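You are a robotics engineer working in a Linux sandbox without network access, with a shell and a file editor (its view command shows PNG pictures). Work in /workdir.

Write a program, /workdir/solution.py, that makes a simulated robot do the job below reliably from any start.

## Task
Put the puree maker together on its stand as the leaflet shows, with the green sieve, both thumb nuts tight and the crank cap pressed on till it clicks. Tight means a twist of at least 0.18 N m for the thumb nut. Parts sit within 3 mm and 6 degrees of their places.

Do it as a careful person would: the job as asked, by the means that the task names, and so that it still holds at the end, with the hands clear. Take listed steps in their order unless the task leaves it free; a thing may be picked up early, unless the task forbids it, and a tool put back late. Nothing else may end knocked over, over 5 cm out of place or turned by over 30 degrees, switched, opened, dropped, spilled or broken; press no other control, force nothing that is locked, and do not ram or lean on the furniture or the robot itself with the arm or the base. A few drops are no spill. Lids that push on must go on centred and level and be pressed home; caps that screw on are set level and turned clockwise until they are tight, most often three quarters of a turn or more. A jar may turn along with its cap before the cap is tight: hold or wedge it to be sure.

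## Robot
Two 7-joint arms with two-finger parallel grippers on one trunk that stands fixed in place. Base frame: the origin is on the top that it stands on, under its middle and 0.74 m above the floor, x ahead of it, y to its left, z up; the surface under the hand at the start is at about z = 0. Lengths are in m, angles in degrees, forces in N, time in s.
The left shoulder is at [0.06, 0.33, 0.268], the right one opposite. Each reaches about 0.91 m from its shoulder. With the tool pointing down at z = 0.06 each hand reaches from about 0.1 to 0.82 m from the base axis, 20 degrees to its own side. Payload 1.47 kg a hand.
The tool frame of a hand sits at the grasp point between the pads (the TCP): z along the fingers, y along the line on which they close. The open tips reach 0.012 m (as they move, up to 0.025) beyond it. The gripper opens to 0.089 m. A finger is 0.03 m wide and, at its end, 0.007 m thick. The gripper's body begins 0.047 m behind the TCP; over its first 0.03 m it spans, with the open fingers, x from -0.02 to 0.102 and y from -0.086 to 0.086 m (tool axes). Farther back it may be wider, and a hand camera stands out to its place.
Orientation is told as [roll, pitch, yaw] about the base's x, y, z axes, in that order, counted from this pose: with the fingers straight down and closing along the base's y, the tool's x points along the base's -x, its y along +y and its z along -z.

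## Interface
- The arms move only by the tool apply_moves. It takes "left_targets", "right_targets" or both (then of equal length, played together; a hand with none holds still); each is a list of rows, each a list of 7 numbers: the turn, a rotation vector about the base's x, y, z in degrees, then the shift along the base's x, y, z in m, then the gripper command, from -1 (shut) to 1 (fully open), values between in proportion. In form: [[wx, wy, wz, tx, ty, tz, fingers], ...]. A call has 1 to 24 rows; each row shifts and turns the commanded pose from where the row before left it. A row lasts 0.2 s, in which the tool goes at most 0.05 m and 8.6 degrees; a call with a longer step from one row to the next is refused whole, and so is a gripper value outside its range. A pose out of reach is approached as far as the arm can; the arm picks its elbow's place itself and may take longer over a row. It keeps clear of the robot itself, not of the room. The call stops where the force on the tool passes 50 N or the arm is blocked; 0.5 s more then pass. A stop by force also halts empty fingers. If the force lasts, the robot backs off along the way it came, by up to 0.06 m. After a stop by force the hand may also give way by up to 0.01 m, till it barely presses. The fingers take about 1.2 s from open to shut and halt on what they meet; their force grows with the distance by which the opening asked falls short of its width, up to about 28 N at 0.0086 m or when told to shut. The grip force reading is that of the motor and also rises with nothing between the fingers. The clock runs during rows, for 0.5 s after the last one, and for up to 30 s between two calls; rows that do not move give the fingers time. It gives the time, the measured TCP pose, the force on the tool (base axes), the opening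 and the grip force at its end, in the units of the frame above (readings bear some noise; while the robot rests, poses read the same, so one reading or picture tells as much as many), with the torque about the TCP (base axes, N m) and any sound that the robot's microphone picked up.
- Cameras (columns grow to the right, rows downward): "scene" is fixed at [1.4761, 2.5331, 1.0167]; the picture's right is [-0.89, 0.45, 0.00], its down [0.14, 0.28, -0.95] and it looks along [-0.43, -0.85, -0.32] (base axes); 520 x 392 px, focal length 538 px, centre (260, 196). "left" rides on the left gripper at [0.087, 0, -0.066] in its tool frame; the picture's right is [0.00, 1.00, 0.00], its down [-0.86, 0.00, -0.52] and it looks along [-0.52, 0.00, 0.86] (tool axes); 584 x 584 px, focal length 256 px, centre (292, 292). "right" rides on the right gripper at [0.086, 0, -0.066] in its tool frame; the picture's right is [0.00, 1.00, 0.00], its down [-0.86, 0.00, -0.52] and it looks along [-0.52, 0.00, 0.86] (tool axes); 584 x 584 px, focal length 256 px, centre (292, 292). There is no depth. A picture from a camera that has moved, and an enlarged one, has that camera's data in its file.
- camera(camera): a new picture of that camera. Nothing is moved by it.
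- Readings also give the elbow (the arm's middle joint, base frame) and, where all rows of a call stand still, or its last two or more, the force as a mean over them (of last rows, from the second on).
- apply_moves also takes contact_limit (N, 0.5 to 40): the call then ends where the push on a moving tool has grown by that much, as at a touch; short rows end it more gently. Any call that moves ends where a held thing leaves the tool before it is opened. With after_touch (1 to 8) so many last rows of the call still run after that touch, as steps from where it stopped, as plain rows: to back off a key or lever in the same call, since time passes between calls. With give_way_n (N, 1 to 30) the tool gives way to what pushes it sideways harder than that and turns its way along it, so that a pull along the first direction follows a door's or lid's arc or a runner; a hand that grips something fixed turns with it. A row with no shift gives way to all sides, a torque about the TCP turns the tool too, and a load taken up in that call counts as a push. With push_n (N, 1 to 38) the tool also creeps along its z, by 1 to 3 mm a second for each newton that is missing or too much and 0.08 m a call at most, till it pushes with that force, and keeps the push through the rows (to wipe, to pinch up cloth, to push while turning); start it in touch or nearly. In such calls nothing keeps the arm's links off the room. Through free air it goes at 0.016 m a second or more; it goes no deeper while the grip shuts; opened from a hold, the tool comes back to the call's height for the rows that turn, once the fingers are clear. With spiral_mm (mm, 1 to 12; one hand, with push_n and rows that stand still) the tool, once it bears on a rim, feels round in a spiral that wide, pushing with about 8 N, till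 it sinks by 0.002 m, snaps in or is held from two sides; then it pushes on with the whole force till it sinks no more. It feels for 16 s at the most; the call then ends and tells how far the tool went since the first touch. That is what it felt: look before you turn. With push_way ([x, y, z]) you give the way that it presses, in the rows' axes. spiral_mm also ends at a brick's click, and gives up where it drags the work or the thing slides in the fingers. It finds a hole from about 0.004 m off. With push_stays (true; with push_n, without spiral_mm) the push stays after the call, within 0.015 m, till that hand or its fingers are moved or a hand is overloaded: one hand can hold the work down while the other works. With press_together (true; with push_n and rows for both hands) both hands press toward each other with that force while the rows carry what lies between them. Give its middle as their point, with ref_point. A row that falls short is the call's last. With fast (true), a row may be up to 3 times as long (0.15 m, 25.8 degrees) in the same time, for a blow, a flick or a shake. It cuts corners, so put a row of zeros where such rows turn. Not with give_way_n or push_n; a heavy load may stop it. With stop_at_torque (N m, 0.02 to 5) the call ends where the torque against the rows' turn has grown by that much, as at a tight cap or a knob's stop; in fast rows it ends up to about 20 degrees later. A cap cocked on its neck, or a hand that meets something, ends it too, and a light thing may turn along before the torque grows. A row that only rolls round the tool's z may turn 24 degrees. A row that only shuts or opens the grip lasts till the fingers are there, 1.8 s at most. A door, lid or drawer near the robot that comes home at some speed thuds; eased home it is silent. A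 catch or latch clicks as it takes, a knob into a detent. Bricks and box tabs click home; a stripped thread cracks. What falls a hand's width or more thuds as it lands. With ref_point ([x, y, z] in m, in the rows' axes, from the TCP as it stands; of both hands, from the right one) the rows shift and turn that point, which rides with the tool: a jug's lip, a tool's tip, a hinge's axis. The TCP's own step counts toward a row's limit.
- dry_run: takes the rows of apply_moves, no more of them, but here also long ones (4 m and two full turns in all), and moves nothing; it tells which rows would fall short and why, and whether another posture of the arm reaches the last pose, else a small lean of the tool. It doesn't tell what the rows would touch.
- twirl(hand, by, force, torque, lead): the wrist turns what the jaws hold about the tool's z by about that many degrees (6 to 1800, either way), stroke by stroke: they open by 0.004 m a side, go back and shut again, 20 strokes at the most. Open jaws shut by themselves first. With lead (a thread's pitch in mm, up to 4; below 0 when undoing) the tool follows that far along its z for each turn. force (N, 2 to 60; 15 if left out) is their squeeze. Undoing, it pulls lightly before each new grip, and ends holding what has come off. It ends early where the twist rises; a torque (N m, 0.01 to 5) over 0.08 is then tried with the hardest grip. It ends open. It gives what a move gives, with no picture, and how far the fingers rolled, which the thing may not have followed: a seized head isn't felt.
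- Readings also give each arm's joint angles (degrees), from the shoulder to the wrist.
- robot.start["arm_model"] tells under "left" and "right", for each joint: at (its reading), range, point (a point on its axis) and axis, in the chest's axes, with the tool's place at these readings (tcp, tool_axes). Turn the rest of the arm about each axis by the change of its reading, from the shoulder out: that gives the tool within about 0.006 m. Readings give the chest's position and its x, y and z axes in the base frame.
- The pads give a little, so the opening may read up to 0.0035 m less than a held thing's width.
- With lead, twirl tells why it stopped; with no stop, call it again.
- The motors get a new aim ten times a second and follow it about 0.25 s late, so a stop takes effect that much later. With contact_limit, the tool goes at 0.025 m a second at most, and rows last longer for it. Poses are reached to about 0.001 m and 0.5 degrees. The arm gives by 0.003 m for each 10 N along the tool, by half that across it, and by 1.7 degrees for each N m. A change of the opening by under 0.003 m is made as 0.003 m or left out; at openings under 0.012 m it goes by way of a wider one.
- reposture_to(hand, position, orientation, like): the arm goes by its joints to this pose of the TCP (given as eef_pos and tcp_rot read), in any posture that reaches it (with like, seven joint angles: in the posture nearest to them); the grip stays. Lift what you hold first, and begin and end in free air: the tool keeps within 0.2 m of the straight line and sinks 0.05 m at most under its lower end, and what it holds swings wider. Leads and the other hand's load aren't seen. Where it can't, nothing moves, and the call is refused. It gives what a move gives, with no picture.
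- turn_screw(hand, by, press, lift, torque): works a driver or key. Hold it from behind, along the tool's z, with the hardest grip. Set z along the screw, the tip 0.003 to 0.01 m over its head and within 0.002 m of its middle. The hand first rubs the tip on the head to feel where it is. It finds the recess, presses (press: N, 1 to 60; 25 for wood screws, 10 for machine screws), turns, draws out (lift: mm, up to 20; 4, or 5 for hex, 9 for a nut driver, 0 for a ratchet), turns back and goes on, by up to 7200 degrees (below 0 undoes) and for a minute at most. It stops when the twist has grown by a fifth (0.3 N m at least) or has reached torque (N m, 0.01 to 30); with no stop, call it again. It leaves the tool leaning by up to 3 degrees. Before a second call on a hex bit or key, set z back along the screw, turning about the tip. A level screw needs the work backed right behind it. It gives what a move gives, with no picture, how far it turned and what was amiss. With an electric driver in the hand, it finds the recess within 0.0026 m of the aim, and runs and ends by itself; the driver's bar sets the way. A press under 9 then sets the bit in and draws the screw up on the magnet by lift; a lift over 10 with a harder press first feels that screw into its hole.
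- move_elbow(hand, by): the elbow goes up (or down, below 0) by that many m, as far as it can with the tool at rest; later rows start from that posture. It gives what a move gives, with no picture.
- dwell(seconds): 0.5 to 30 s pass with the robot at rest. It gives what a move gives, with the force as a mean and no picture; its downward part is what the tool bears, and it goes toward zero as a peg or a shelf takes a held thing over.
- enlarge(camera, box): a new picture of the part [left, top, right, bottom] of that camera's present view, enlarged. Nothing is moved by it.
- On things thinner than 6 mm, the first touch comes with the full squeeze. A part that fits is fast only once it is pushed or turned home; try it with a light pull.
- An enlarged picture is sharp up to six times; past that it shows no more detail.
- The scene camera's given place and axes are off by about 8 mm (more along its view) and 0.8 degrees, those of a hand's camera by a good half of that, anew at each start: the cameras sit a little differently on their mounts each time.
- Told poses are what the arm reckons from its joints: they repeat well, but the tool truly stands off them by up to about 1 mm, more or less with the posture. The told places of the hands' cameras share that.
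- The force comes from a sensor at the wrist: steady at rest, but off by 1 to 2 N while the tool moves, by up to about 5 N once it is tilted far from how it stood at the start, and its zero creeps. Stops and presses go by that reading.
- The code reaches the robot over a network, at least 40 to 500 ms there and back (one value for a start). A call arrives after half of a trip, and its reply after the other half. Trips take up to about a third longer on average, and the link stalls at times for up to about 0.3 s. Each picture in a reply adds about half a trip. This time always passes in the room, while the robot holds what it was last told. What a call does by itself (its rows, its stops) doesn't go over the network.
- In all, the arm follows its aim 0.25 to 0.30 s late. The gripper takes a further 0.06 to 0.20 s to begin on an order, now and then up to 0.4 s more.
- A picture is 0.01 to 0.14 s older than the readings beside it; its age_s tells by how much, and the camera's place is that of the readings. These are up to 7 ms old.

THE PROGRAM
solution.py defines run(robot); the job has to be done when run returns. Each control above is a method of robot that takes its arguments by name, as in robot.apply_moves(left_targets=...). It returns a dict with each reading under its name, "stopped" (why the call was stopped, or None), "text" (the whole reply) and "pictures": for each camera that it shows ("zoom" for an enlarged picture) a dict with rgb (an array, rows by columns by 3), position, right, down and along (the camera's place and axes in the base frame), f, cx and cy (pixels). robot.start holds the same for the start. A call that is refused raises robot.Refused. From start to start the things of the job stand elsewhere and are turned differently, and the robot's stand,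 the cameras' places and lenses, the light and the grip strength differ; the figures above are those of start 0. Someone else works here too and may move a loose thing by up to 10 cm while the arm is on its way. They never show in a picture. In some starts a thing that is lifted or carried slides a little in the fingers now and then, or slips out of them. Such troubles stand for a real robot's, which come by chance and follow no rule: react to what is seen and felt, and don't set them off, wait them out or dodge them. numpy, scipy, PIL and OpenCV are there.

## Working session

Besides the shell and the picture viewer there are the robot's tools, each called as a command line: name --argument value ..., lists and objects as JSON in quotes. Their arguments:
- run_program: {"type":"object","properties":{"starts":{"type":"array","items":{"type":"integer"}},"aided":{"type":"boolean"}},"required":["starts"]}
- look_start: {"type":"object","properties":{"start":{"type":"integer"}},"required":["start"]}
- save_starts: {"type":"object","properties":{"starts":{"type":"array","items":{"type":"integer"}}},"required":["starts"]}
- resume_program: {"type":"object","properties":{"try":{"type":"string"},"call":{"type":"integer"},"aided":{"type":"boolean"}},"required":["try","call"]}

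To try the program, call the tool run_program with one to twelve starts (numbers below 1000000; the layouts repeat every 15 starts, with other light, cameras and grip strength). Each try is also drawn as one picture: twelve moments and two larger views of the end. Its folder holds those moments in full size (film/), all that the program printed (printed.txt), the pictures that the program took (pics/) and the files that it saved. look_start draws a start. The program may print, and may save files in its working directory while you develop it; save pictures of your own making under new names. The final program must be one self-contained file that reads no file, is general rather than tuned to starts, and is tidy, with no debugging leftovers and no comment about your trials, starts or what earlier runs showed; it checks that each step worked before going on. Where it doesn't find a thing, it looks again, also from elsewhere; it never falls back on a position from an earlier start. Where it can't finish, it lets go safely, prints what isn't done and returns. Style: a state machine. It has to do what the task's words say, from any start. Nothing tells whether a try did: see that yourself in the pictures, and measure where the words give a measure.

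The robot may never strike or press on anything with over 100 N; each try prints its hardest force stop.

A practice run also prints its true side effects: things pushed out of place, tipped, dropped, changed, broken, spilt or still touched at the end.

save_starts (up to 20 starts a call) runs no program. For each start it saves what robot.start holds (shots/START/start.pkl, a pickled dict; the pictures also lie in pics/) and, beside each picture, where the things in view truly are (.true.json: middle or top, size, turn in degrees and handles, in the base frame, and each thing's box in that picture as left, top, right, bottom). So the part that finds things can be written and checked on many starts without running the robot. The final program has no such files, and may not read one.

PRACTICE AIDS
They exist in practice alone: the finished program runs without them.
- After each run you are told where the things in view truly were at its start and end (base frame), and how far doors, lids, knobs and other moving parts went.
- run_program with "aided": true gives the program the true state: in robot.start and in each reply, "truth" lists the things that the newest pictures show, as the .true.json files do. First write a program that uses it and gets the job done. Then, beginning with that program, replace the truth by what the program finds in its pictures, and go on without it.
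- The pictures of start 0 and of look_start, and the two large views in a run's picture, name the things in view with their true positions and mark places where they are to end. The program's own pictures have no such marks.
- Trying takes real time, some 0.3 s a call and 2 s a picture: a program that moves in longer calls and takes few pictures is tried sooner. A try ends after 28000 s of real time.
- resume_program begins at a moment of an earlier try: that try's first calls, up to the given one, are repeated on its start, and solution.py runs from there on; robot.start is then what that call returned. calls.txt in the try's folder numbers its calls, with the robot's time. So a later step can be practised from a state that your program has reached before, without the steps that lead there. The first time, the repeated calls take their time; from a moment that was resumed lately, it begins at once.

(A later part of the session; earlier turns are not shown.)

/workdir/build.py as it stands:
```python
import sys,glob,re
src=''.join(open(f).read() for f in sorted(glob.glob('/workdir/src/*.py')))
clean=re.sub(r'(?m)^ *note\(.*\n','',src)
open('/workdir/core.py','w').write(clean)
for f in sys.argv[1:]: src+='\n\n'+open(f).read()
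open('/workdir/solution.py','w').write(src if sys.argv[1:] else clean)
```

View /workdir/tmp/m45.png

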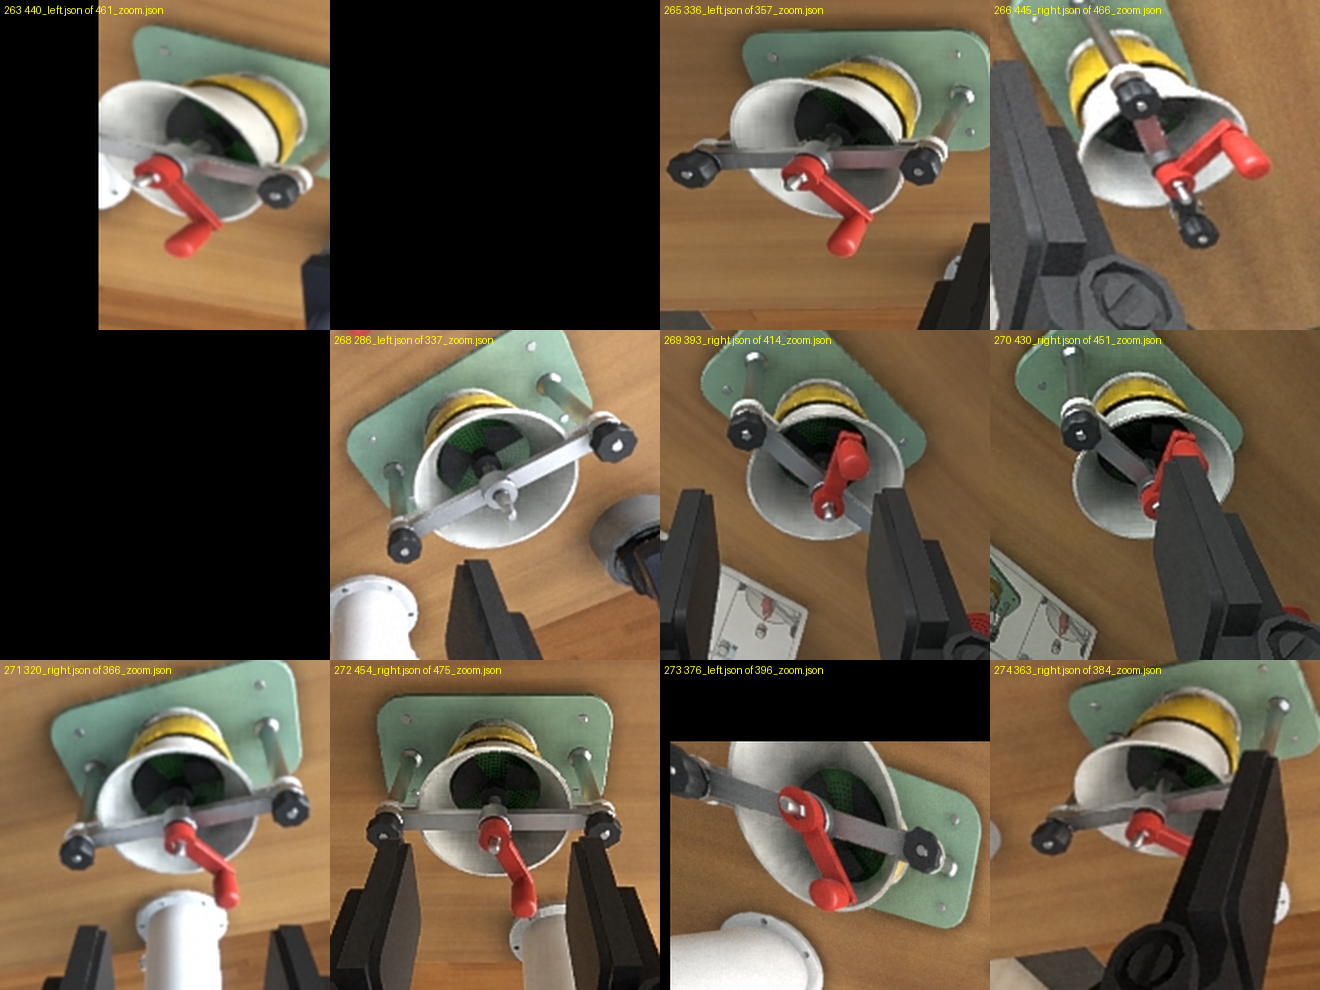

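View /workdir/runs/045_start266/film.png

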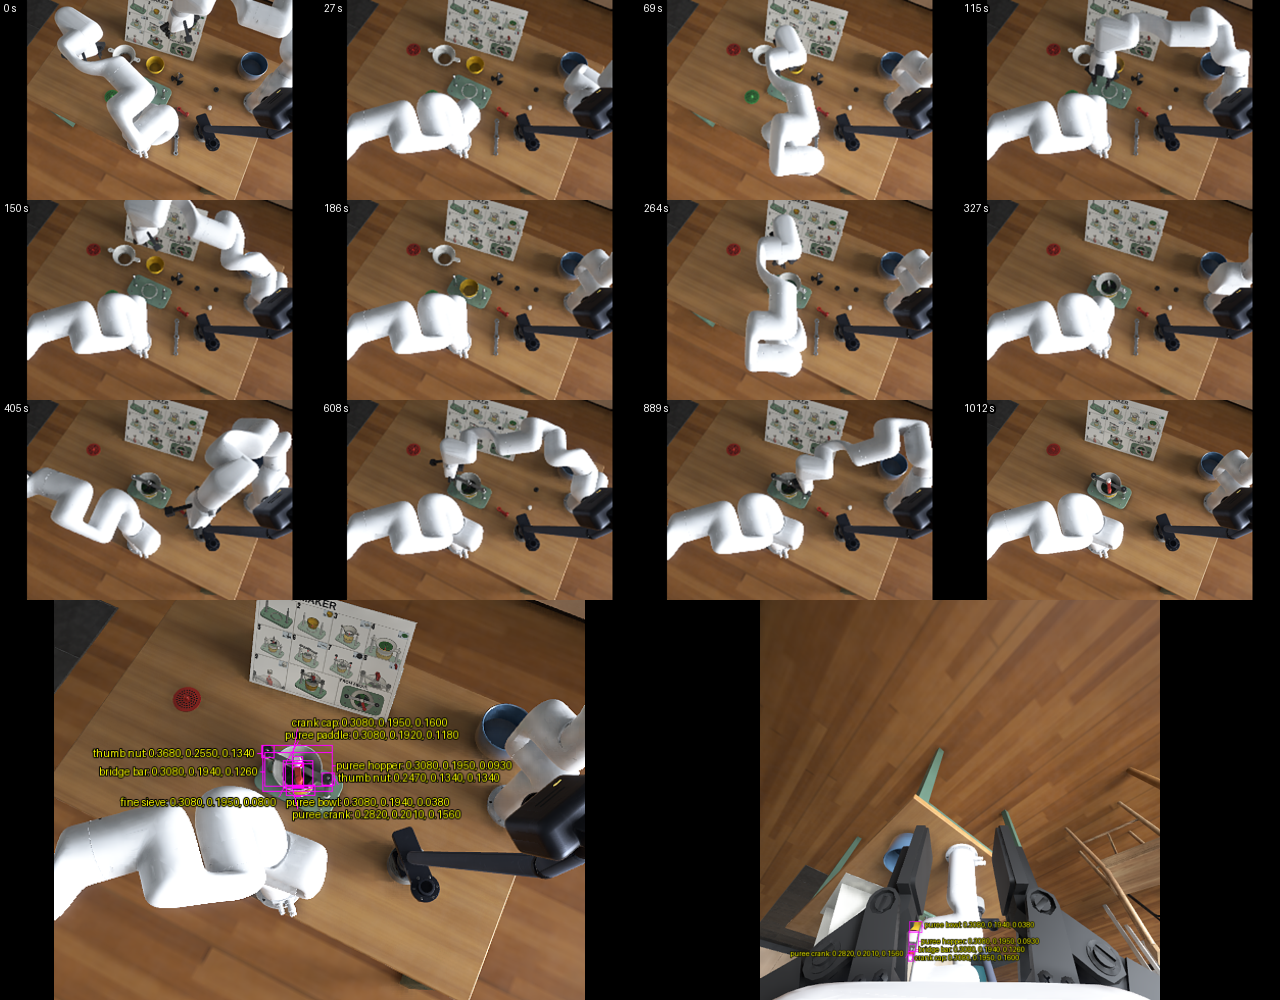

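View /workdir/tmp/d45.png

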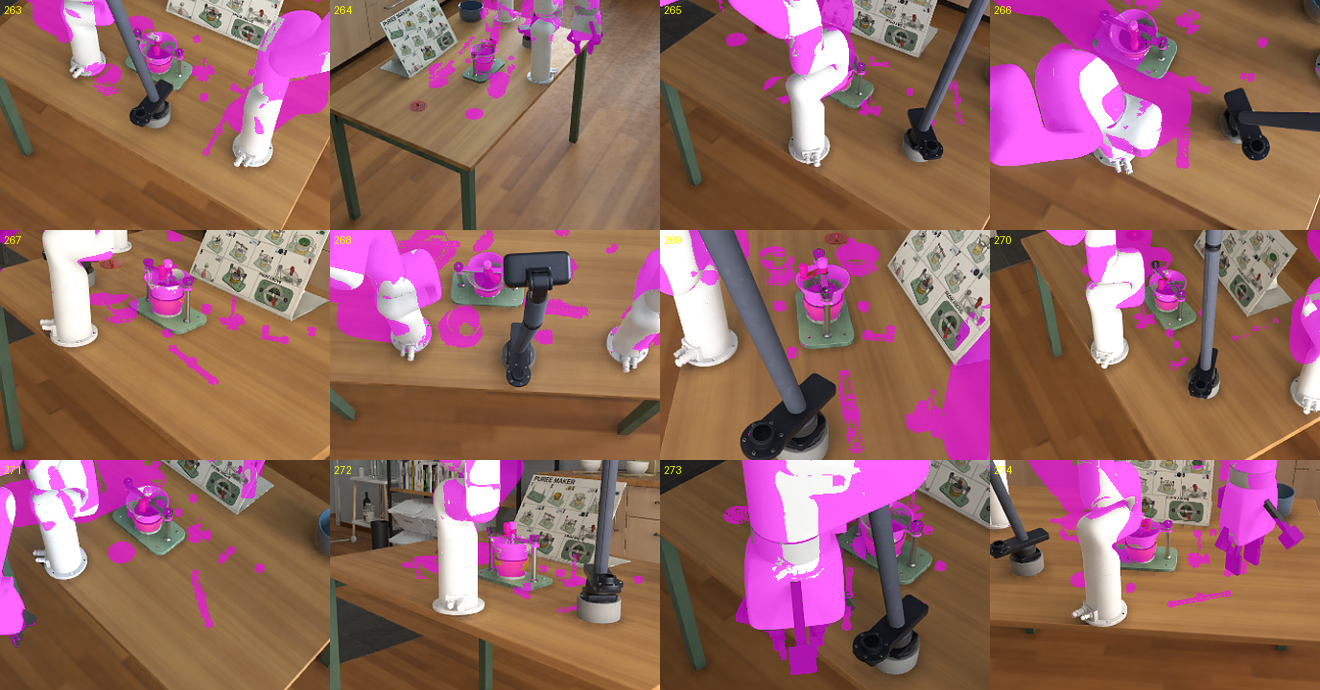

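run_program --starts '[275,276,277,278,279,280,281,282,283,284,285,286]'

```text
start 275: the program ran to its end; ended at 929 s after 399 calls; force stops 0; side effects: none; picture: runs/046_start275/film.png
truly, at the start (base frame, m): puree bowl middle [0.439, 0.361, 0.026], turned -140.0 degrees; puree hopper middle [0.543, 0.266, 0.025], turned -133.0 degrees; fine sieve middle [0.511, 0.506, 0.009], turned -92.0 degrees; puree paddle middle [0.244, 0.034, 0.044], turned -21.0 degrees; bridge bar middle [0.171, -0.088, 0.008], turned 142.0 degrees; puree crank middle [0.097, 0.141, 0.02], turned 90.0 degrees; thumb nut middle [0.314, 0.321, 0.009], turned 1.0 degrees; thumb nut middle [0.428, 0.185, 0.009], turned 124.0 degrees; crank cap middle [0.331, 0.095, 0.01], turned -166.0 degrees; leaflet middle [0.556, 0.007, 0.133], turned -135.0 degrees
truly, at the end (base frame, m): puree bowl middle [0.307, 0.194, 0.038], turned -139.0 degrees; puree hopper middle [0.307, 0.194, 0.093], turned 45.0 degrees; fine sieve middle [0.307, 0.194, 0.08], turned -130.0 degrees; puree paddle middle [0.308, 0.192, 0.118], turned -12.0 degrees; bridge bar middle [0.308, 0.194, 0.126], turned -135.0 degrees; puree crank middle [0.282, 0.2, 0.156], turned 167.0 degrees; thumb nut middle [0.247, 0.134, 0.134], turned -69.0 degrees; thumb nut middle [0.368, 0.255, 0.134], turned 74.0 degrees; crank cap middle [0.308, 0.194, 0.16], turned -156.0 degrees
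The puree maker is assembled.

start 276: the program ran to its end; ended at 934 s after 426 calls; force stops 2, the hardest at 62 N; side effects: none; picture: runs/046_start276/film.png
truly, at the start (base frame, m): puree bowl middle [0.395, -0.084, 0.026], turned -130.0 degrees; puree hopper middle [0.238, 0.05, 0.025], turned 146.0 degrees; puree paddle middle [0.49, -0.166, 0.044], turned -110.0 degrees; bridge bar middle [0.354, -0.421, 0.008], turned 13.0 degrees; puree crank middle [0.627, -0.266, 0.02], turned -166.0 degrees; thumb nut middle [0.195, -0.234, 0.009], turned -29.0 degrees; thumb nut middle [0.483, -0.327, 0.009], turned 166.0 degrees; crank cap middle [0.52, -0.466, 0.01], turned -74.0 degrees; leaflet middle [0.535, 0.082, 0.133], turned -39.0 degrees
truly, at the end (base frame, m): puree bowl middle [0.302, -0.188, 0.038], turned -147.0 degrees; puree hopper middle [0.3, -0.188, 0.093], turned 135.0 degrees; fine sieve middle [0.299, -0.188, 0.08], turned 98.0 degrees; puree paddle middle [0.298, -0.19, 0.118], turned -46.0 degrees; bridge bar middle [0.3, -0.188, 0.126], turned 135.0 degrees; puree crank middle [0.291, -0.213, 0.156], turned -106.0 degrees; thumb nut middle [0.361, -0.247, 0.134], turned -46.0 degrees; thumb nut middle [0.24, -0.127, 0.134], turned -166.0 degrees; crank cap middle [0.299, -0.188, 0.16], turned -33.0 degrees; leaflet middle [0.538, 0.084, 0.133], turned -40.0 degrees
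The puree maker is assembled.

start 277: the program ran to its end; ended at 999 s after 375 calls; force stops 0; side effects: none; picture: runs/046_start277/film.png
truly, at the start (base frame, m): puree bowl middle [0.018, -0.194, 0.026], turned -23.0 degrees; puree hopper middle [0.24, -0.024, 0.025], turned 57.0 degrees; fine sieve middle [0.105, 0.05, 0.009], turned 44.0 degrees; puree paddle middle [0.225, -0.414, 0.044], turned -24.0 degrees; bridge bar middle [0.59, -0.508, 0.008], turned -60.0 degrees; puree crank middle [0.302, -0.472, 0.02], turned -129.0 degrees; thumb nut middle [0.243, -0.267, 0.009], turned 132.0 degrees; thumb nut middle [0.373, -0.348, 0.009], turned -179.0 degrees; crank cap middle [0.426, -0.229, 0.01], turned 89.0 degrees; leaflet middle [0.609, -0.03, 0.133], turned -42.0 degrees
truly, at the end (base frame, m): puree bowl middle [0.301, -0.187, 0.038], turned -100.0 degrees; puree hopper middle [0.301, -0.187, 0.093], turned 135.0 degrees; fine sieve middle [0.301, -0.188, 0.08], turned 60.0 degrees; puree paddle middle [0.303, -0.187, 0.118], turned 76.0 degrees; bridge bar middle [0.3, -0.187, 0.126], turned -46.0 degrees; puree crank middle [0.294, -0.213, 0.156], turned -104.0 degrees; crank cap middle [0.301, -0.188, 0.16], turned 87.0 degrees
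The puree maker is assembled.

start 278: the program ran to its end; ended at 934 s after 424 calls; force stops 0; side effects: none; picture: runs/046_start278/film.png
truly, at the start (base frame, m): puree bowl middle [0.024, 0.21, 0.026], turned -93.0 degrees; puree hopper middle [0.258, 0.25, 0.025], turned 89.0 degrees; fine sieve middle [0.124, 0.48, 0.009], turned 11.0 degrees; puree paddle middle [0.241, -0.046, 0.044], turned -66.0 degrees; bridge bar middle [0.056, -0.205, 0.008], turned 5.0 degrees; puree crank middle [0.241, -0.193, 0.02], turned -92.0 degrees; thumb nut middle [0.147, -0.101, 0.009], turned -28.0 degrees; thumb nut middle [0.362, 0.055, 0.009], turned -121.0 degrees; crank cap middle [0.329, -0.189, 0.01], turned 99.0 degrees; stoneware crock middle [0.55, -0.345, 0.043], turned -90.0 degrees; leaflet middle [0.533, 0.029, 0.133], turned -88.0 degrees
truly, at the end (base frame, m): puree bowl middle [0.18, 0.104, 0.038], turned 11.0 degrees; puree hopper middle [0.18, 0.105, 0.093], turned 90.0 degrees; fine sieve middle [0.181, 0.105, 0.08], turned -66.0 degrees; puree paddle middle [0.179, 0.103, 0.118], turned -91.0 degrees; bridge bar middle [0.18, 0.104, 0.126], turned 90.0 degrees; puree crank middle [0.157, 0.092, 0.156], turned -151.0 degrees; thumb nut middle [0.18, 0.19, 0.134], turned 100.0 degrees; thumb nut middle [0.18, 0.02, 0.134], turned -125.0 degrees; crank cap middle [0.181, 0.105, 0.16], turned 97.0 degrees
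The bridge bar slipped out of the fingers.
The crank slipped out of the fingers.
The puree maker is assembled.

start 279: the program ran to its end; ended at 952 s after 390 calls; force stops 0; side effects: none; picture: runs/046_start279/film.png
truly, at the start (base frame, m): puree bowl middle [0.271, 0.357, 0.026], turned -111.0 degrees; puree hopper middle [0.52, 0.219, 0.025], turned -134.0 degrees; fine sieve middle [0.43, 0.538, 0.009], turned 97.0 degrees; puree paddle middle [0.206, -0.066, 0.044], turned -91.0 degrees; bridge bar middle [0.342, -0.072, 0.008], turned 58.0 degrees; puree crank middle [0.177, 0.228, 0.02], turned 57.0 degrees; thumb nut middle [0.15, 0.129, 0.009], turned -106.0 degrees; thumb nut middle [0.371, 0.105, 0.009], turned 117.0 degrees; leaflet middle [0.595, -0.032, 0.133], turned -134.0 degrees
truly, at the end (base frame, m): puree bowl middle [0.308, 0.196, 0.038], turned -155.0 degrees; puree hopper middle [0.307, 0.195, 0.093], turned -135.0 degrees; fine sieve middle [0.307, 0.195, 0.08], turned 37.0 degrees; puree paddle middle [0.308, 0.193, 0.118], turned -15.0 degrees; bridge bar middle [0.307, 0.194, 0.126], turned 44.0 degrees; puree crank middle [0.281, 0.202, 0.156], turned 165.0 degrees; thumb nut middle [0.247, 0.134, 0.134], turned -147.0 degrees; crank cap middle [0.307, 0.195, 0.16], turned 9.0 degrees
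The puree maker is assembled.

start 280: the program ran to its end; ended at 778 s after 314 calls; force stops 0; side effects: none; picture: runs/046_start280/film.png
truly, at the start (base frame, m): puree bowl middle [0.281, 0.401, 0.026], turned 26.0 degrees; puree hopper middle [0.517, 0.293, 0.025], turned -24.0 degrees; fine sieve middle [0.603, 0.534, 0.009], turned 86.0 degrees; puree paddle middle [0.177, 0.114, 0.045], turned -31.0 degrees; bridge bar middle [0.167, -0.182, 0.008], turned -13.0 degrees; puree crank middle [0.384, 0.035, 0.02], turned 77.0 degrees; thumb nut middle [0.347, 0.101, 0.009], turned 102.0 degrees; thumb nut middle [0.087, -0.066, 0.009], turned 85.0 degrees; crank cap middle [0.232, -0.035, 0.01], turned 179.0 degrees; leaflet middle [0.607, -0.016, 0.133], turned -130.0 degrees; coarse sieve middle [0.661, 0.421, 0.009], turned -135.0 degrees
truly, at the end (base frame, m): puree bowl middle [0.308, 0.195, 0.038], turned -18.0 degrees; puree hopper middle [0.307, 0.194, 0.093], turned 45.0 degrees; fine sieve middle [0.307, 0.194, 0.08], turned 41.0 degrees; puree paddle middle [0.308, 0.192, 0.118], turned -15.0 degrees; bridge bar middle [0.308, 0.194, 0.126], turned 45.0 degrees; puree crank middle [0.282, 0.201, 0.156], turned 165.0 degrees; thumb nut middle [0.368, 0.255, 0.134], turned 110.0 degrees; thumb nut middle [0.247, 0.134, 0.134], turned 45.0 degrees; crank cap middle [0.307, 0.194, 0.16], turned 177.0 degrees
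The puree maker is assembled.

start 281: the program ran to its end; ended at 918 s after 364 calls; force stops 0; side effects: none; picture: runs/046_start281/film.png
truly, at the start (base frame, m): puree bowl middle [0.434, 0.118, 0.026], turned -146.0 degrees; puree hopper middle [0.545, 0.264, 0.025], turned -131.0 degrees; fine sieve middle [0.345, 0.397, 0.009], turned 51.0 degrees; puree paddle middle [0.331, 0.02, 0.044], turned 34.0 degrees; bridge bar middle [0.024, 0.139, 0.008], turned -22.0 degrees; puree crank middle [0.138, 0.062, 0.02], turned -151.0 degrees; thumb nut middle [0.199, -0.157, 0.009], turned 94.0 degrees; thumb nut middle [0.189, 0.287, 0.009], turned -158.0 degrees; crank cap middle [0.115, -0.083, 0.01], turned -94.0 degrees; leaflet middle [0.609, 0.007, 0.133], turned -127.0 degrees; coarse sieve middle [0.661, 0.421, 0.009], turned -135.0 degrees
truly, at the end (base frame, m): puree bowl middle [0.307, 0.193, 0.038], turned -133.0 degrees; puree hopper middle [0.307, 0.194, 0.093], turned 45.0 degrees; fine sieve middle [0.308, 0.194, 0.08], turned 7.0 degrees; puree paddle middle [0.308, 0.193, 0.118], turned -15.0 degrees; bridge bar middle [0.308, 0.195, 0.126], turned -135.0 degrees; puree crank middle [0.282, 0.201, 0.156], turned 165.0 degrees; thumb nut middle [0.247, 0.134, 0.134], turned 97.0 degrees; thumb nut middle [0.368, 0.255, 0.134], turned -76.0 degrees; crank cap middle [0.308, 0.195, 0.16], turned -108.0 degrees
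The puree maker is assembled.

start 282: the program ran to its end; ended at 859 s after 366 calls; force stops 0; side effects: none; picture: runs/046_start282/film.png
truly, at the start (base frame, m): puree bowl middle [0.171, -0.224, 0.026], turned -139.0 degrees; puree hopper middle [0.277, -0.023, 0.025], turned 75.0 degrees; puree paddle middle [0.488, -0.23, 0.044], turned 4.0 degrees; bridge bar middle [0.382, -0.445, 0.008], turned 128.0 degrees; puree crank middle [0.597, -0.309, 0.02], turned 166.0 degrees; thumb nut middle [0.415, -0.159, 0.009], turned -42.0 degrees; thumb nut middle [0.311, -0.312, 0.009], turned 122.0 degrees; crank cap middle [0.697, -0.269, 0.01], turned 32.0 degrees; leaflet middle [0.569, 0.013, 0.133], turned -44.0 degrees
truly, at the end (base frame, m): puree bowl middle [0.301, -0.187, 0.038], turned -109.0 degrees; puree hopper middle [0.301, -0.188, 0.093], turned 134.0 degrees; fine sieve middle [0.3, -0.187, 0.08], turned -42.0 degrees; puree paddle middle [0.302, -0.187, 0.118], turned 73.0 degrees; bridge bar middle [0.3, -0.187, 0.126], turned 135.0 degrees; puree crank middle [0.292, -0.213, 0.156], turned -107.0 degrees; thumb nut middle [0.24, -0.127, 0.134], turned -14.0 degrees; thumb nut middle [0.361, -0.248, 0.134], turned 115.0 degrees; crank cap middle [0.3, -0.187, 0.16], turned 60.0 degrees
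The puree maker is assembled.

start 283: the program ran to its end; ended at 920 s after 339 calls; force stops 0; side effects: none; picture: runs/046_start283/film.png
truly, at the start (base frame, m): puree bowl middle [0.093, 0.167, 0.026], turned 174.0 degrees; puree hopper middle [0.353, 0.301, 0.025], turned -87.0 degrees; fine sieve middle [0.213, 0.404, 0.009], turned 91.0 degrees; puree paddle middle [0.312, -0.139, 0.044], turned 149.0 degrees; bridge bar middle [0.179, -0.118, 0.008], turned 80.0 degrees; puree crank middle [0.396, 0.124, 0.02], turned -33.0 degrees; thumb nut middle [0.077, -0.087, 0.009], turned -70.0 degrees; thumb nut middle [0.46, -0.139, 0.009], turned -78.0 degrees; crank cap middle [0.394, -0.303, 0.01], turned 91.0 degrees; leaflet middle [0.572, 0.185, 0.133], turned -89.0 degrees
truly, at the end (base frame, m): puree bowl middle [0.23, 0.105, 0.038], turned -140.0 degrees; puree hopper middle [0.23, 0.106, 0.093], turned -90.0 degrees; fine sieve middle [0.23, 0.105, 0.08], turned 75.0 degrees; puree paddle middle [0.229, 0.108, 0.118], turned 150.0 degrees; bridge bar middle [0.23, 0.106, 0.126], turned 90.0 degrees; puree crank middle [0.206, 0.093, 0.156], turned -150.0 degrees; thumb nut middle [0.23, 0.19, 0.134], turned -110.0 degrees; thumb nut middle [0.23, 0.02, 0.134], turned -87.0 degrees; crank cap middle [0.229, 0.106, 0.16], turned 150.0 degrees
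The crank slipped out of the fingers.
The puree maker is assembled.

start 284: the program ran to its end; ended at 875 s after 375 calls; force stops 0; side effects: none; picture: runs/046_start284/film.png
truly, at the start (base frame, m): puree bowl middle [0.375, 0.413, 0.026], turned -156.0 degrees; puree hopper middle [0.551, 0.262, 0.025], turned -132.0 degrees; fine sieve middle [0.46, 0.523, 0.009], turned -10.0 degrees; puree paddle middle [0.181, -0.155, 0.044], turned -133.0 degrees; bridge bar middle [0.117, -0.024, 0.008], turned 43.0 degrees; puree crank middle [0.325, 0.041, 0.02], turned -63.0 degrees; thumb nut middle [0.264, 0.306, 0.009], turned 9.0 degrees; thumb nut middle [0.397, 0.134, 0.009], turned 10.0 degrees; crank cap middle [0.157, 0.164, 0.01], turned -20.0 degrees; leaflet middle [0.555, -0.033, 0.133], turned -129.0 degrees
truly, at the end (base frame, m): puree bowl middle [0.309, 0.193, 0.038], turned 159.0 degrees; puree hopper middle [0.308, 0.194, 0.093], turned 45.0 degrees; fine sieve middle [0.308, 0.194, 0.08], turned -69.0 degrees; puree paddle middle [0.305, 0.195, 0.118], turned -136.0 degrees; bridge bar middle [0.307, 0.194, 0.126], turned 45.0 degrees; puree crank middle [0.282, 0.201, 0.156], turned 164.0 degrees; thumb nut middle [0.247, 0.134, 0.134], turned -21.0 degrees; thumb nut middle [0.368, 0.255, 0.134], turned -50.0 degrees; crank cap middle [0.307, 0.194, 0.16], turned -36.0 degrees
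The puree maker is assembled.

start 285: the program ran to its end; ended at 991 s after 378 calls; force stops 0; side effects: none; picture: runs/046_start285/film.png
truly, at the start (base frame, m): puree bowl middle [0.314, 0.38, 0.026], turned -173.0 degrees; puree hopper middle [0.495, 0.289, 0.025], turned -141.0 degrees; fine sieve middle [0.417, 0.519, 0.009], turned -38.0 degrees; puree paddle middle [0.209, 0.256, 0.044], turned 144.0 degrees; bridge bar middle [0.276, -0.131, 0.008], turned -47.0 degrees; puree crank middle [0.057, 0.093, 0.02], turned 144.0 degrees; thumb nut middle [0.299, 0.061, 0.009], turned -39.0 degrees; thumb nut middle [0.175, 0.153, 0.009], turned -40.0 degrees; crank cap middle [0.135, 0.118, 0.01], turned 51.0 degrees; leaflet middle [0.555, -0.036, 0.133], turned -141.0 degrees; coarse sieve middle [0.661, 0.421, 0.009], turned -135.0 degrees
truly, at the end (base frame, m): puree bowl middle [0.308, 0.193, 0.038], turned 158.0 degrees; puree hopper middle [0.308, 0.194, 0.093], turned -135.0 degrees; fine sieve middle [0.307, 0.194, 0.08], turned -97.0 degrees; puree paddle middle [0.309, 0.196, 0.118], turned 106.0 degrees; bridge bar middle [0.307, 0.194, 0.126], turned 45.0 degrees; puree crank middle [0.282, 0.201, 0.156], turned 166.0 degrees; thumb nut middle [0.368, 0.255, 0.134], turned -42.0 degrees; thumb nut middle [0.247, 0.134, 0.134], turned -59.0 degrees; crank cap middle [0.308, 0.195, 0.16], turned 22.0 degrees
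The puree maker is assembled.

start 286: the program ran to its end; ended at 782 s after 324 calls; force stops 0; side effects: none; picture: runs/046_start286/film.png
truly, at the start (base frame, m): puree bowl middle [0.104, -0.128, 0.026], turned 87.0 degrees; puree hopper middle [0.287, -0.029, 0.025], turned -115.0 degrees; fine sieve middle [0.223, -0.292, 0.009], turned 65.0 degrees; puree paddle middle [0.456, -0.222, 0.044], turned -158.0 degrees; bridge bar middle [0.459, -0.451, 0.008], turned -79.0 degrees; puree crank middle [0.539, -0.302, 0.02], turned -128.0 degrees; thumb nut middle [0.633, -0.351, 0.009], turned 162.0 degrees; thumb nut middle [0.445, -0.075, 0.009], turned -76.0 degrees; crank cap middle [0.395, -0.135, 0.01], turned 54.0 degrees; leaflet middle [0.503, 0.08, 0.133], turned -45.0 degrees
truly, at the end (base frame, m): puree bowl middle [0.299, -0.188, 0.038], turned 40.0 degrees; puree hopper middle [0.301, -0.188, 0.093], turned -45.0 degrees; fine sieve middle [0.301, -0.188, 0.08], turned -70.0 degrees; puree paddle middle [0.299, -0.185, 0.118], turned -165.0 degrees; bridge bar middle [0.301, -0.187, 0.126], turned -45.0 degrees; puree crank middle [0.294, -0.213, 0.156], turned -105.0 degrees; thumb nut middle [0.24, -0.127, 0.134], turned -176.0 degrees; thumb nut middle [0.361, -0.247, 0.134], turned -127.0 degrees; crank cap middle [0.3, -0.187, 0.16], turned 38.0 degrees
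The puree maker is assembled.
```

```bash
cd /workdir && ls runs/046_start276 && grep -n -i "force\b\|stop" runs/046_start276/calls.txt | grep -v "contact\|torque" | cut -c1-300 | head -20; head -c 1500 runs/046_start276/calls.txt
```

```text
calls.txt
film
film.png
pics
printed.txt
solution.py
1 0.9 s apply_moves
2 2.2 s apply_moves
3 4.8 s reposture_to
4 7.5 s reposture_to
5 9.9 s reposture_to
6 12.3 s reposture_to
7 12.7 s camera
8 15.1 s reposture_to
9 15.4 s camera
10 17.7 s reposture_to
11 18.0 s camera
12 20.3 s reposture_to
13 23.7 s reposture_to
14 28.0 s reposture_to
15 30.2 s reposture_to
16 30.5 s camera
17 32.8 s reposture_to
18 33.1 s camera
19 35.4 s reposture_to
20 35.7 s camera
21 40.3 s reposture_to
22 41.4 s apply_moves
23 41.7 s enlarge
24 45.0 s apply_moves
25 45.3 s enlarge
26 48.4 s apply_moves
27 48.7 s enlarge
28 51.7 s apply_moves
29 52.0 s enlarge
30 53.4 s dry_run
31 55.1 s apply_moves
32 58.0 s reposture_to
33 60.7 s reposture_to
34 62.7 s reposture_to
35 64.6 s reposture_to
36 66.5 s reposture_to
37 67.7 s apply_moves
38 68.0 s enlarge
39 71.1 s apply_moves
40 71.4 s enlarge
41 74.4 s apply_moves
42 74.8 s enlarge
43 78.1 s apply_moves
44 78.4 s enlarge
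45 104.5 s dry_run
46 106.1 s apply_moves
47 108.1 s reposture_to
48 110.0 s apply_moves
49 110.3 s camera
50 111.1 s dry_run
51 112.8 s dry_run
52 114.9 s apply_moves
53 115.2 s enlarge
54 119.7 s apply_moves
55 121.0 s apply_moves
56 121.3 s enlarge
57 123.2 s apply_moves
58 124.5 s apply_moves
59 124.8 s enlarge
60 126.7 s dry_run
61 131.6 s apply_moves
62 131.9 s enlarge
63 134.0 s apply_moves
64 135.9 s apply_moves
65 137.4 s apply_moves
66 138.7 s apply_moves
67 139.0 s enlarge
68 139.9 s dry_run
69 143.2 s apply_moves
70 145.6 s reposture_to
71 148.1 s apply_moves
72 148.4 s camer
```

View /workdir/runs/046_start276/film.png

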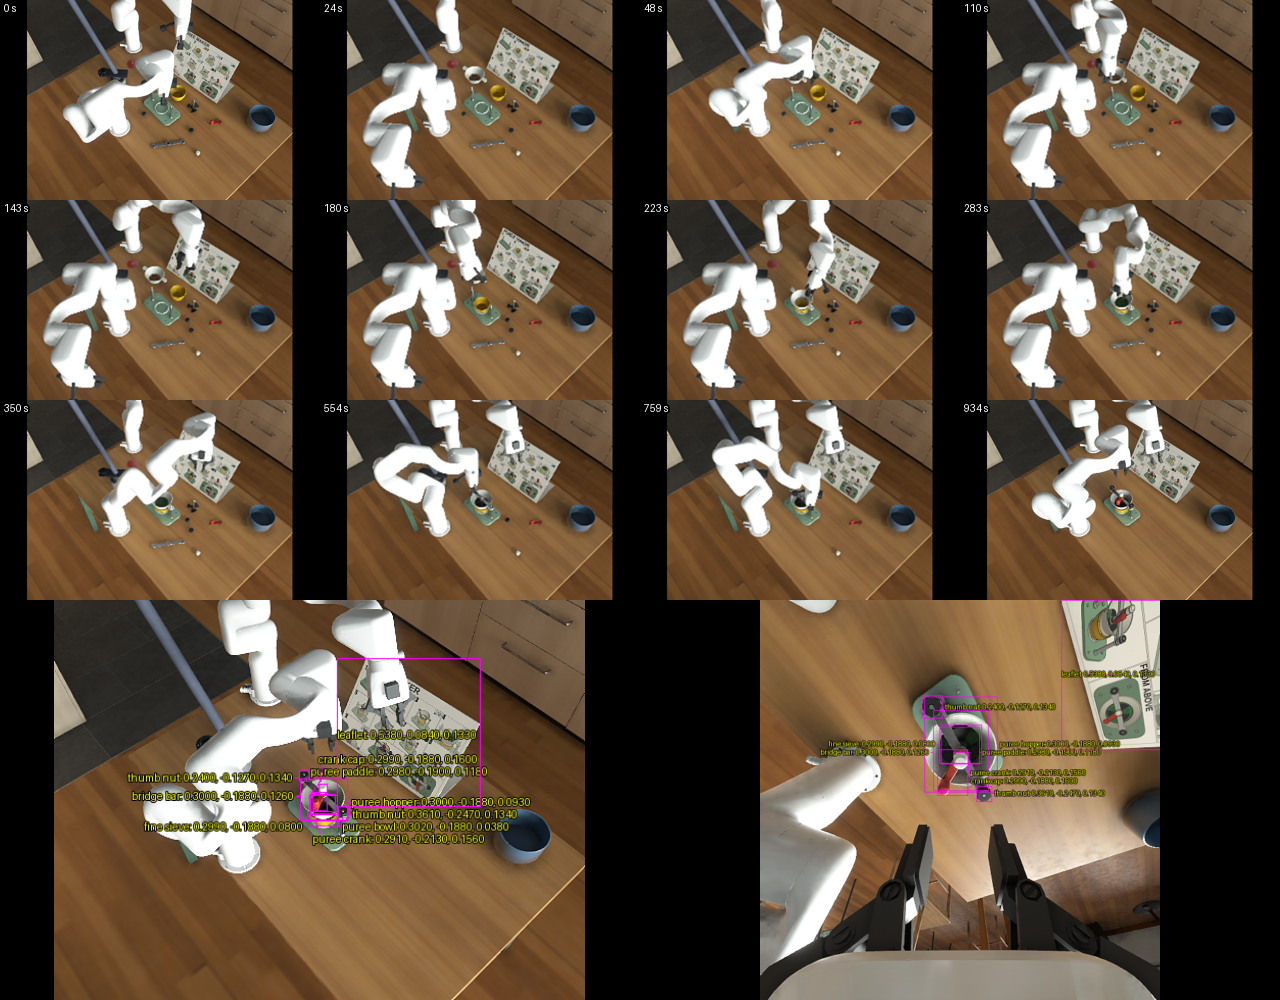

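```bash
cd /workdir && awk '$2>270 && $2<380' runs/046_start276/calls.txt | cut -c1-260; grep -n -v "^[0-9]* [0-9.]* s [a-z_]*$" runs/046_start276/calls.txt | cut -c1-300 | head -30; tail -12 runs/046_start276/calls.txt; cat src/f_hand.py; ls runs/046_start276/film
```

```text
143 274.8 s apply_moves
144 275.1 s enlarge
145 277.1 s apply_moves
146 279.4 s apply_moves
147 280.9 s apply_moves
148 282.2 s apply_moves
149 282.6 s enlarge
150 283.8 s dry_run
151 285.7 s apply_moves
152 286.4 s dry_run
153 287.1 s dry_run
154 288.5 s dry_run
155 289.2 s dry_run
156 290.6 s dry_run
157 292.6 s reposture_to
158 293.2 s dry_run
159 298.1 s apply_moves
160 300.2 s apply_moves
161 300.5 s camera
162 301.3 s dry_run
163 301.9 s dry_run
164 302.1 s dry_run
165 302.5 s dry_run
166 302.8 s dry_run
167 303.1 s dry_run
168 303.5 s dry_run
169 303.8 s dry_run
170 304.1 s dry_run
171 304.5 s dry_run
172 304.8 s dry_run
173 305.1 s dry_run
174 305.4 s dry_run
175 305.8 s dry_run
176 306.2 s dry_run
177 306.5 s dry_run
178 306.8 s dry_run
179 307.1 s dry_run
180 307.5 s dry_run
181 309.0 s dry_run
182 311.5 s apply_moves
183 312.6 s apply_moves
184 312.9 s camera
185 313.7 s dry_run
186 314.3 s dry_run
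187 314.7 s dry_run
188 315.0 s dry_run
189 315.4 s dry_run
190 315.7 s dry_run
191 316.1 s dry_run
192 316.4 s dry_run
193 316.8 s dry_run
194 317.1 s dry_run
195 317.4 s dry_run
196 317.8 s dry_run
197 318.1 s dry_run
198 318.4 s dry_run
199 318.7 s dry_run
200 319.2 s dry_run
201 319.6 s dry_run
202 319.9 s dry_run
203 320.2 s dry_run
204 321.7 s dry_run
205 322.3 s dry_run
206 323.8 s dry_run
207 324.5 s dry_run
208 325.9 s dry_run
209 326.6 s dry_run
210 327.2 s dry_run
211 328.7 s dry_run
212 329.4 s dry_run
213 330.1 s dry_run
214 331.6 s dry_run
215 338.9 s reposture_to
216 339.6 s dry_run
217 342.6 s reposture_to
218 346.9 s reposture_to
219 350.3 s reposture_to
220 350.9 s dry_run
221 352.4 s dry_run
222 358.3 s apply_moves
223 361.8 s reposture_to
224 364.6 s reposture_to
225 367.2 s reposture_to
226 367.9 s dry_run
227 373.6 s apply_moves
228 375.1 s dry_run
229 376.7 s apply_moves
230 377.4 s dry_run
231 378.1 s dry_run
232 379.6 s dry_run
383 918.8 s apply_moves
384 919.1 s enlarge
385 920.4 s apply_moves
386 922.0 s apply_moves
387 925.5 s apply_moves
388 926.6 s apply_moves
389 928.9 s apply_moves
390 930.2 s apply_moves
391 930.5 s enlarge
392 931.0 s dry_run
393 932.7 s apply_moves
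394 933.4 s dry_run


# ---------------------------------------------------------------- the hands

FULL_OPENING = 0.089
CEILING = 0.305  # Nothing on the table stands nearly as high.
SIDES = {"left": 1, "right": -1}
# Parked, each hand is out at its side and the shoulder's housing points to the back.
PARKED = {"left": rad([-70, 0, 160, 85, 0, 95, 0]), "right": rad([-90, 0, 0, 85, 0, 95, 0])}


class Hand:
    """One arm with its gripper and camera, its latest readings and sound, and the postures that did not work out."""

    def __init__(self, robot, side, team):
        self.robot, self.side, self.team = robot, side, team
        self.arm = Arm(robot.start["arm_model"][side], robot.start["chest position"])
        self.mount, self.gain, self.stand = Pose(), np.ones(3, np.float32), None
        self.shunned, self.sound = [], None
        self.read(robot.start)
        self.grip = min(1.0, 2 * self.width / FULL_OPENING - 1)
        self.first_picture = robot.start["pictures"][side]
        self.lens = self.pose.inverse() @ told_pose(self.first_picture)

    def read(self, reply):
        side = self.side
        turned = Rotation.from_euler("xyz", reply[side + "_tcp_rot"], degrees=True)
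        self.pose = Pose(reply[side + "_eef_pos"], turned.as_matrix() @ TOOL_DOWN)
        self.q = rad(reply[side + "_joint angles"]) * self.arm.sign
        self.force, self.width = np.array(reply[side + "_contact_force"]), reply[side + "_width"]
        self.reply, self.sound = reply, reply.get("heard") or self.sound

    def call(self, control, **arguments):
        """Run a control of the robot; True unless it was stopped."""
        self.read(getattr(self.robot, control)(**arguments))
        return not self.reply["stopped"]

    def rows(self, path, step):
        rows, here = [], self.pose
        for goal in path:
            shift, spin = goal.p - here.p, deg(rotvec(goal.R @ here.R.T))
            count = int(max(1, np.ceil(norm(shift) / step), np.ceil(norm(spin) / 8)))
            rows += [np.r_[spin / count, shift / count, self.grip].tolist()] * count
            here = goal
        return rows

    def play(self, rows, **options):
        return all(self.call("apply_moves", **{self.side + "_targets": rows[i:i + 24]}, **options)
                   for i in range(0, len(rows), 24))

    def move(self, *path, step=0.04, **options):
        """Follow a path of poses; True if the hand got to its end."""
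        return self.play(self.rows(path, step), **options) and self.near(path[-1], 0.004, 2.5)

    def stay(self, count=1, **options):
        return self.play([[0, 0, 0, 0, 0, 0, self.grip]] * count, **options)

    def can_follow(self, *path):
        rows = [[*deg(rotvec(b.R @ a.R.T)).tolist(), *(b.p - a.p).tolist(), self.grip]
                for a, b in zip((self.pose, *path), path)]
        try:
            return "fall short" not in self.robot.dry_run(**{self.side + "_targets": rows})["text"]
        except self.robot.Refused:
            return False

    def touch(self, goal, gently=False):
        """Go slowly toward a pose; True if something was met on the way."""
        step, force = (0.002, 3) if gently else (0.04, 5)
        return not self.play(self.rows([goal], step), contact_limit=force)

    def near(self, goal, distance, angle):
        return norm(goal.p - self.pose.p) < distance and norm(rotvec(goal.R @ self.pose.R.T)) < rad(angle)

    def set_opening(self, width):
        self.grip = float(np.clip(2 * width / FULL_OPENING - 1, -1, 1))
        self.stay()

    def reposture(self, q):
        """Go by the joints to a posture, by way of upright ones if the hand would dip; False if that fails.

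        The arm may not take a posture exactly as asked, so the way is chosen anew at every stop.
        """
        def upright(q):
            return np.array([q[0], 0, q[2], rad(85), 0, rad(95), q[6]])

        def lowest(vias):
            stops = [self.q, *vias, q]
            return min(level, *(self.arm.lowest(np.linspace(a, b, 25)) for a, b in zip(stops, stops[1:])))

        level = min(CEILING, self.arm.lowest(np.array([self.q, q])))
        for _ in range(5):
            vias = max([], [upright(q)], [upright(self.q)], [upright(self.q), upright(q)], key=lowest)
            note("  reposture", self.side, len(vias), lowest(vias), deg(self.q).round(), deg(q).round()) if lowest(vias) < CEILING or _ > 2 else None
            if lowest(vias) < level - 0.015 or not self.swing_to([*vias, q][0]):
                return False
            if not vias:
                return True
        return False

    def swing_to(self, q):
        """Turn the joints evenly to a posture, in legs that keep the tool near a straight line."""
        track = self.arm.forward(np.linspace(self.q, q, 25))[2]
        legs = int(np.ceil(np.sqrt(norm(track - np.linspace(track[0], track[-1], 25)).max() / 0.1)))
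        for via in np.linspace(self.q, q, legs + 1)[1:]:
            path = [self.arm.tool(joints) for joints in np.linspace(self.q, via, 9)[1:]]
            try:
                done = self.call("reposture_to", hand=self.side, position=path[-1].p.tolist(),
                                 orientation=path[-1].orientation.tolist(), like=deg(via * self.arm.sign).tolist())
            except self.robot.Refused:
                done = self.can_follow(*path) and self.move(*path)
                note("  BY ROWS", done, deg(self.q - via).round())
            if not done:
                return False
        return True

    def balance(self, views):
        """Set the camera's colour gain by the wood of the table."""
        table = np.stack(np.meshgrid(np.arange(0.1, 0.5, 0.01), np.arange(-0.4, 0.4, 0.01), 0), -1).reshape(1, -1, 3)
        rgb = np.concatenate([view.sample(view.raw, view.project(table))[0] for view in views])
        self.gain = WOOD / np.median(rgb[(rgb[:, 0] > 1.08 * rgb[:, 1]) & (rgb[:, 1] > 1.08 * rgb[:, 2])], 0)

    def frame(self, points, margin):
        """The square part of the camera's picture that shows the points."""
        picture = self.first_picture
        local = (self.pose @ self.lens @ self.mount).inverse()(points)
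        scale, size = picture["f"] / np.maximum(local[:, 2:], 0.02), len(picture["rgb"])
        pixels = (picture["cx"], picture["cy"]) + scale * local[:, :2]
        low, high = (pixels - scale * margin).min(0).clip(0, size), (pixels + scale * margin).max(0).clip(0, size)
        width = int(np.clip((high - low).max(), size / 6 + 1, size))
        left, top = np.clip((low + high - width) / 2, 0, size - width).astype(int).tolist()
        return [left, top, left + width, top + width]

    def look(self, points=None, margin=0.008):
        """A view of the hand's camera, enlarged on the points if some are given."""
        if points is None:
            picture = self.robot.camera(camera=self.side)["pictures"][self.side]
        else:
            picture = self.robot.enlarge(camera=self.side, box=self.frame(points, margin))["pictures"]["zoom"]
        self.pose = told_pose(picture) @ self.lens.inverse()
        return View(picture, self, np.concatenate([hand.arm.limbs(hand.q) for hand in self.team]))
00_0s.png
01_24s.png
02_48s.png
03_110s.png
04_143s.png
05_180s.png
06_223s.png
07_283s.png
08_350s.png
09_554s.png
10_759s.png
11_934s.png
```

```bash
cd /workdir && cat t_dev.py && python3 build.py t_dev.py && cat lg.sh
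```

```text
import pickle as _pk, os as _os
_LOG=open('log.txt','w'); _N=[0]; _JOB=[None]; _T=[0]
def _fmt(a):
    if isinstance(a,np.ndarray): return '['+' '.join(_fmt(x) for x in a.ravel().tolist())+']'
    if isinstance(a,(float,np.floating)): return f'{a:.4f}' if 0<abs(a)<0.1 and abs(a*1e4-round(a*1e4))<1e-6 else f'{a:.1f}' if abs(a)>1 else f'{a:.2f}'
    if isinstance(a,(list,tuple)): return '('+', '.join(_fmt(x) for x in a)+')'
    return str(a)
def note(*a):
    a=['touched' if isinstance(x,str) and 'as much as was asked' in x else x for x in a]
    print(f'{_T[0]:.0f}s c{_C[0]} v{_N[0]}',*[_fmt(x) for x in a],file=_LOG,flush=True)
_C=[0]
class _Proxy:
    def __init__(s,r): s._r=r; s.start=r.start; s.Refused=r.Refused; s.truth=None
    def __getattr__(s,n):
        f=getattr(s._r,n)
        def g(**k):
            _C[0]+=1
            try: r=f(**k)
            except s.Refused as e: note('REFUSED',n,str(e)[:200]); raise
            if 't' in r: _T[0]=r['t']
            if 'truth' in r: s.truth=r['truth']
            if r.get('pictures'): s.pic=next(iter(r['pictures'].values()))
            extra={k:v for k,v in r.items() if not k.startswith(('left_','right_','chest','stopped')) and 'joints allow' not in k and 'stops so far' not in k and 'hardest press' not in k and 'times; it' not in k and k not in('t','text','stopped','pictures','truth','taken')}
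            if n not in('dry_run',) and (extra or (r.get('stopped') and 'as much as was asked' not in r['stopped'])): note('   *',n,(r.get('stopped') or '')[:140],str(extra)[:260])
            if n=='dry_run' and 'short' in r['text']: note('   * dry',r['text'][:160])
            return r
        return g
_look=Hand.look
def _look2(self,points=None,margin=0.008):
    v=_look(self,points,margin); _N[0]+=1; j=_JOB[0]
    _os.makedirs('v',exist_ok=True); pic=dict(self.robot.pic); cv2.imwrite(f'v/{_N[0]:03d}.png',pic.pop('rgb')[...,::-1])
    P=lambda p:None if p is None else (p.p,p.R)
    import sys; fn=[sys._getframe(i).f_code.co_name for i in(1,2)]
    _pk.dump(dict(pic=pic,side=self.side,tool=P(self.pose),width=self.width,limbs=v.limbs,mount=P(self.mount),gain=self.gain,stand=P(self.stand),truth=self.robot.truth,fn=fn,
        step=j.todo[0].name if j.todo else None,held=P(j.held),things={t.name:(P(t.pose),0) for t in j.scene.things},leaflet=P(j.scene.leaflet),goal=P(j.plan.goal) if j.plan else None),open(f'v/{_N[0]:03d}.pkl','wb'))
    return v
Hand.look=_look2
def run(robot):
    _JOB[0]=Job(_Proxy(robot))
    _JOB[0].run(); note('end')
#!/bin/bash
# lg.sh run [from-pattern]
f=runs/${1/_/_start}/log.txt
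sed -n "/${2:-cal right}/,\$p" $f | sed 's/stopped in row [0-9]* (\w* hand)://; s/; the commanded pose is now the measured one//; s/(1 is at the shoulder)//; s/it sank and bears again, or is held from two sides/sank/; s/ tool went since the first touch//' | awk '/\* dry/{n++; if(n>2) next} !/\* dry/{n=0} {print}' | cut -c1-${3:-210}
```

run_program --starts '[276]'

```text
start 276: the program ran to its end; ended at 924 s after 338 calls; force stops 0; side effects: none; picture: runs/047_start276/film.png
truly, at the start (base frame, m): puree bowl middle [0.395, -0.084, 0.026], turned -130.0 degrees; puree hopper middle [0.238, 0.05, 0.025], turned 146.0 degrees; puree paddle middle [0.49, -0.166, 0.044], turned -110.0 degrees; bridge bar middle [0.354, -0.421, 0.008], turned 13.0 degrees; puree crank middle [0.627, -0.266, 0.02], turned -166.0 degrees; thumb nut middle [0.195, -0.234, 0.009], turned -29.0 degrees; thumb nut middle [0.483, -0.327, 0.009], turned 166.0 degrees; crank cap middle [0.52, -0.466, 0.01], turned -74.0 degrees; leaflet middle [0.535, 0.082, 0.133], turned -39.0 degrees
truly, at the end (base frame, m): puree bowl middle [0.301, -0.188, 0.038], turned -146.0 degrees; puree hopper middle [0.301, -0.188, 0.093], turned -45.0 degrees; fine sieve middle [0.301, -0.188, 0.08], turned -68.0 degrees; puree paddle middle [0.299, -0.186, 0.118], turned -165.0 degrees; bridge bar middle [0.301, -0.188, 0.126], turned 135.0 degrees; puree crank middle [0.293, -0.213, 0.156], turned -106.0 degrees; thumb nut middle [0.361, -0.247, 0.134], turned 139.0 degrees; thumb nut middle [0.24, -0.127, 0.134], turned -177.0 degrees; crank cap middle [0.301, -0.188, 0.16], turned -32.0 degrees
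The puree maker is assembled.
```

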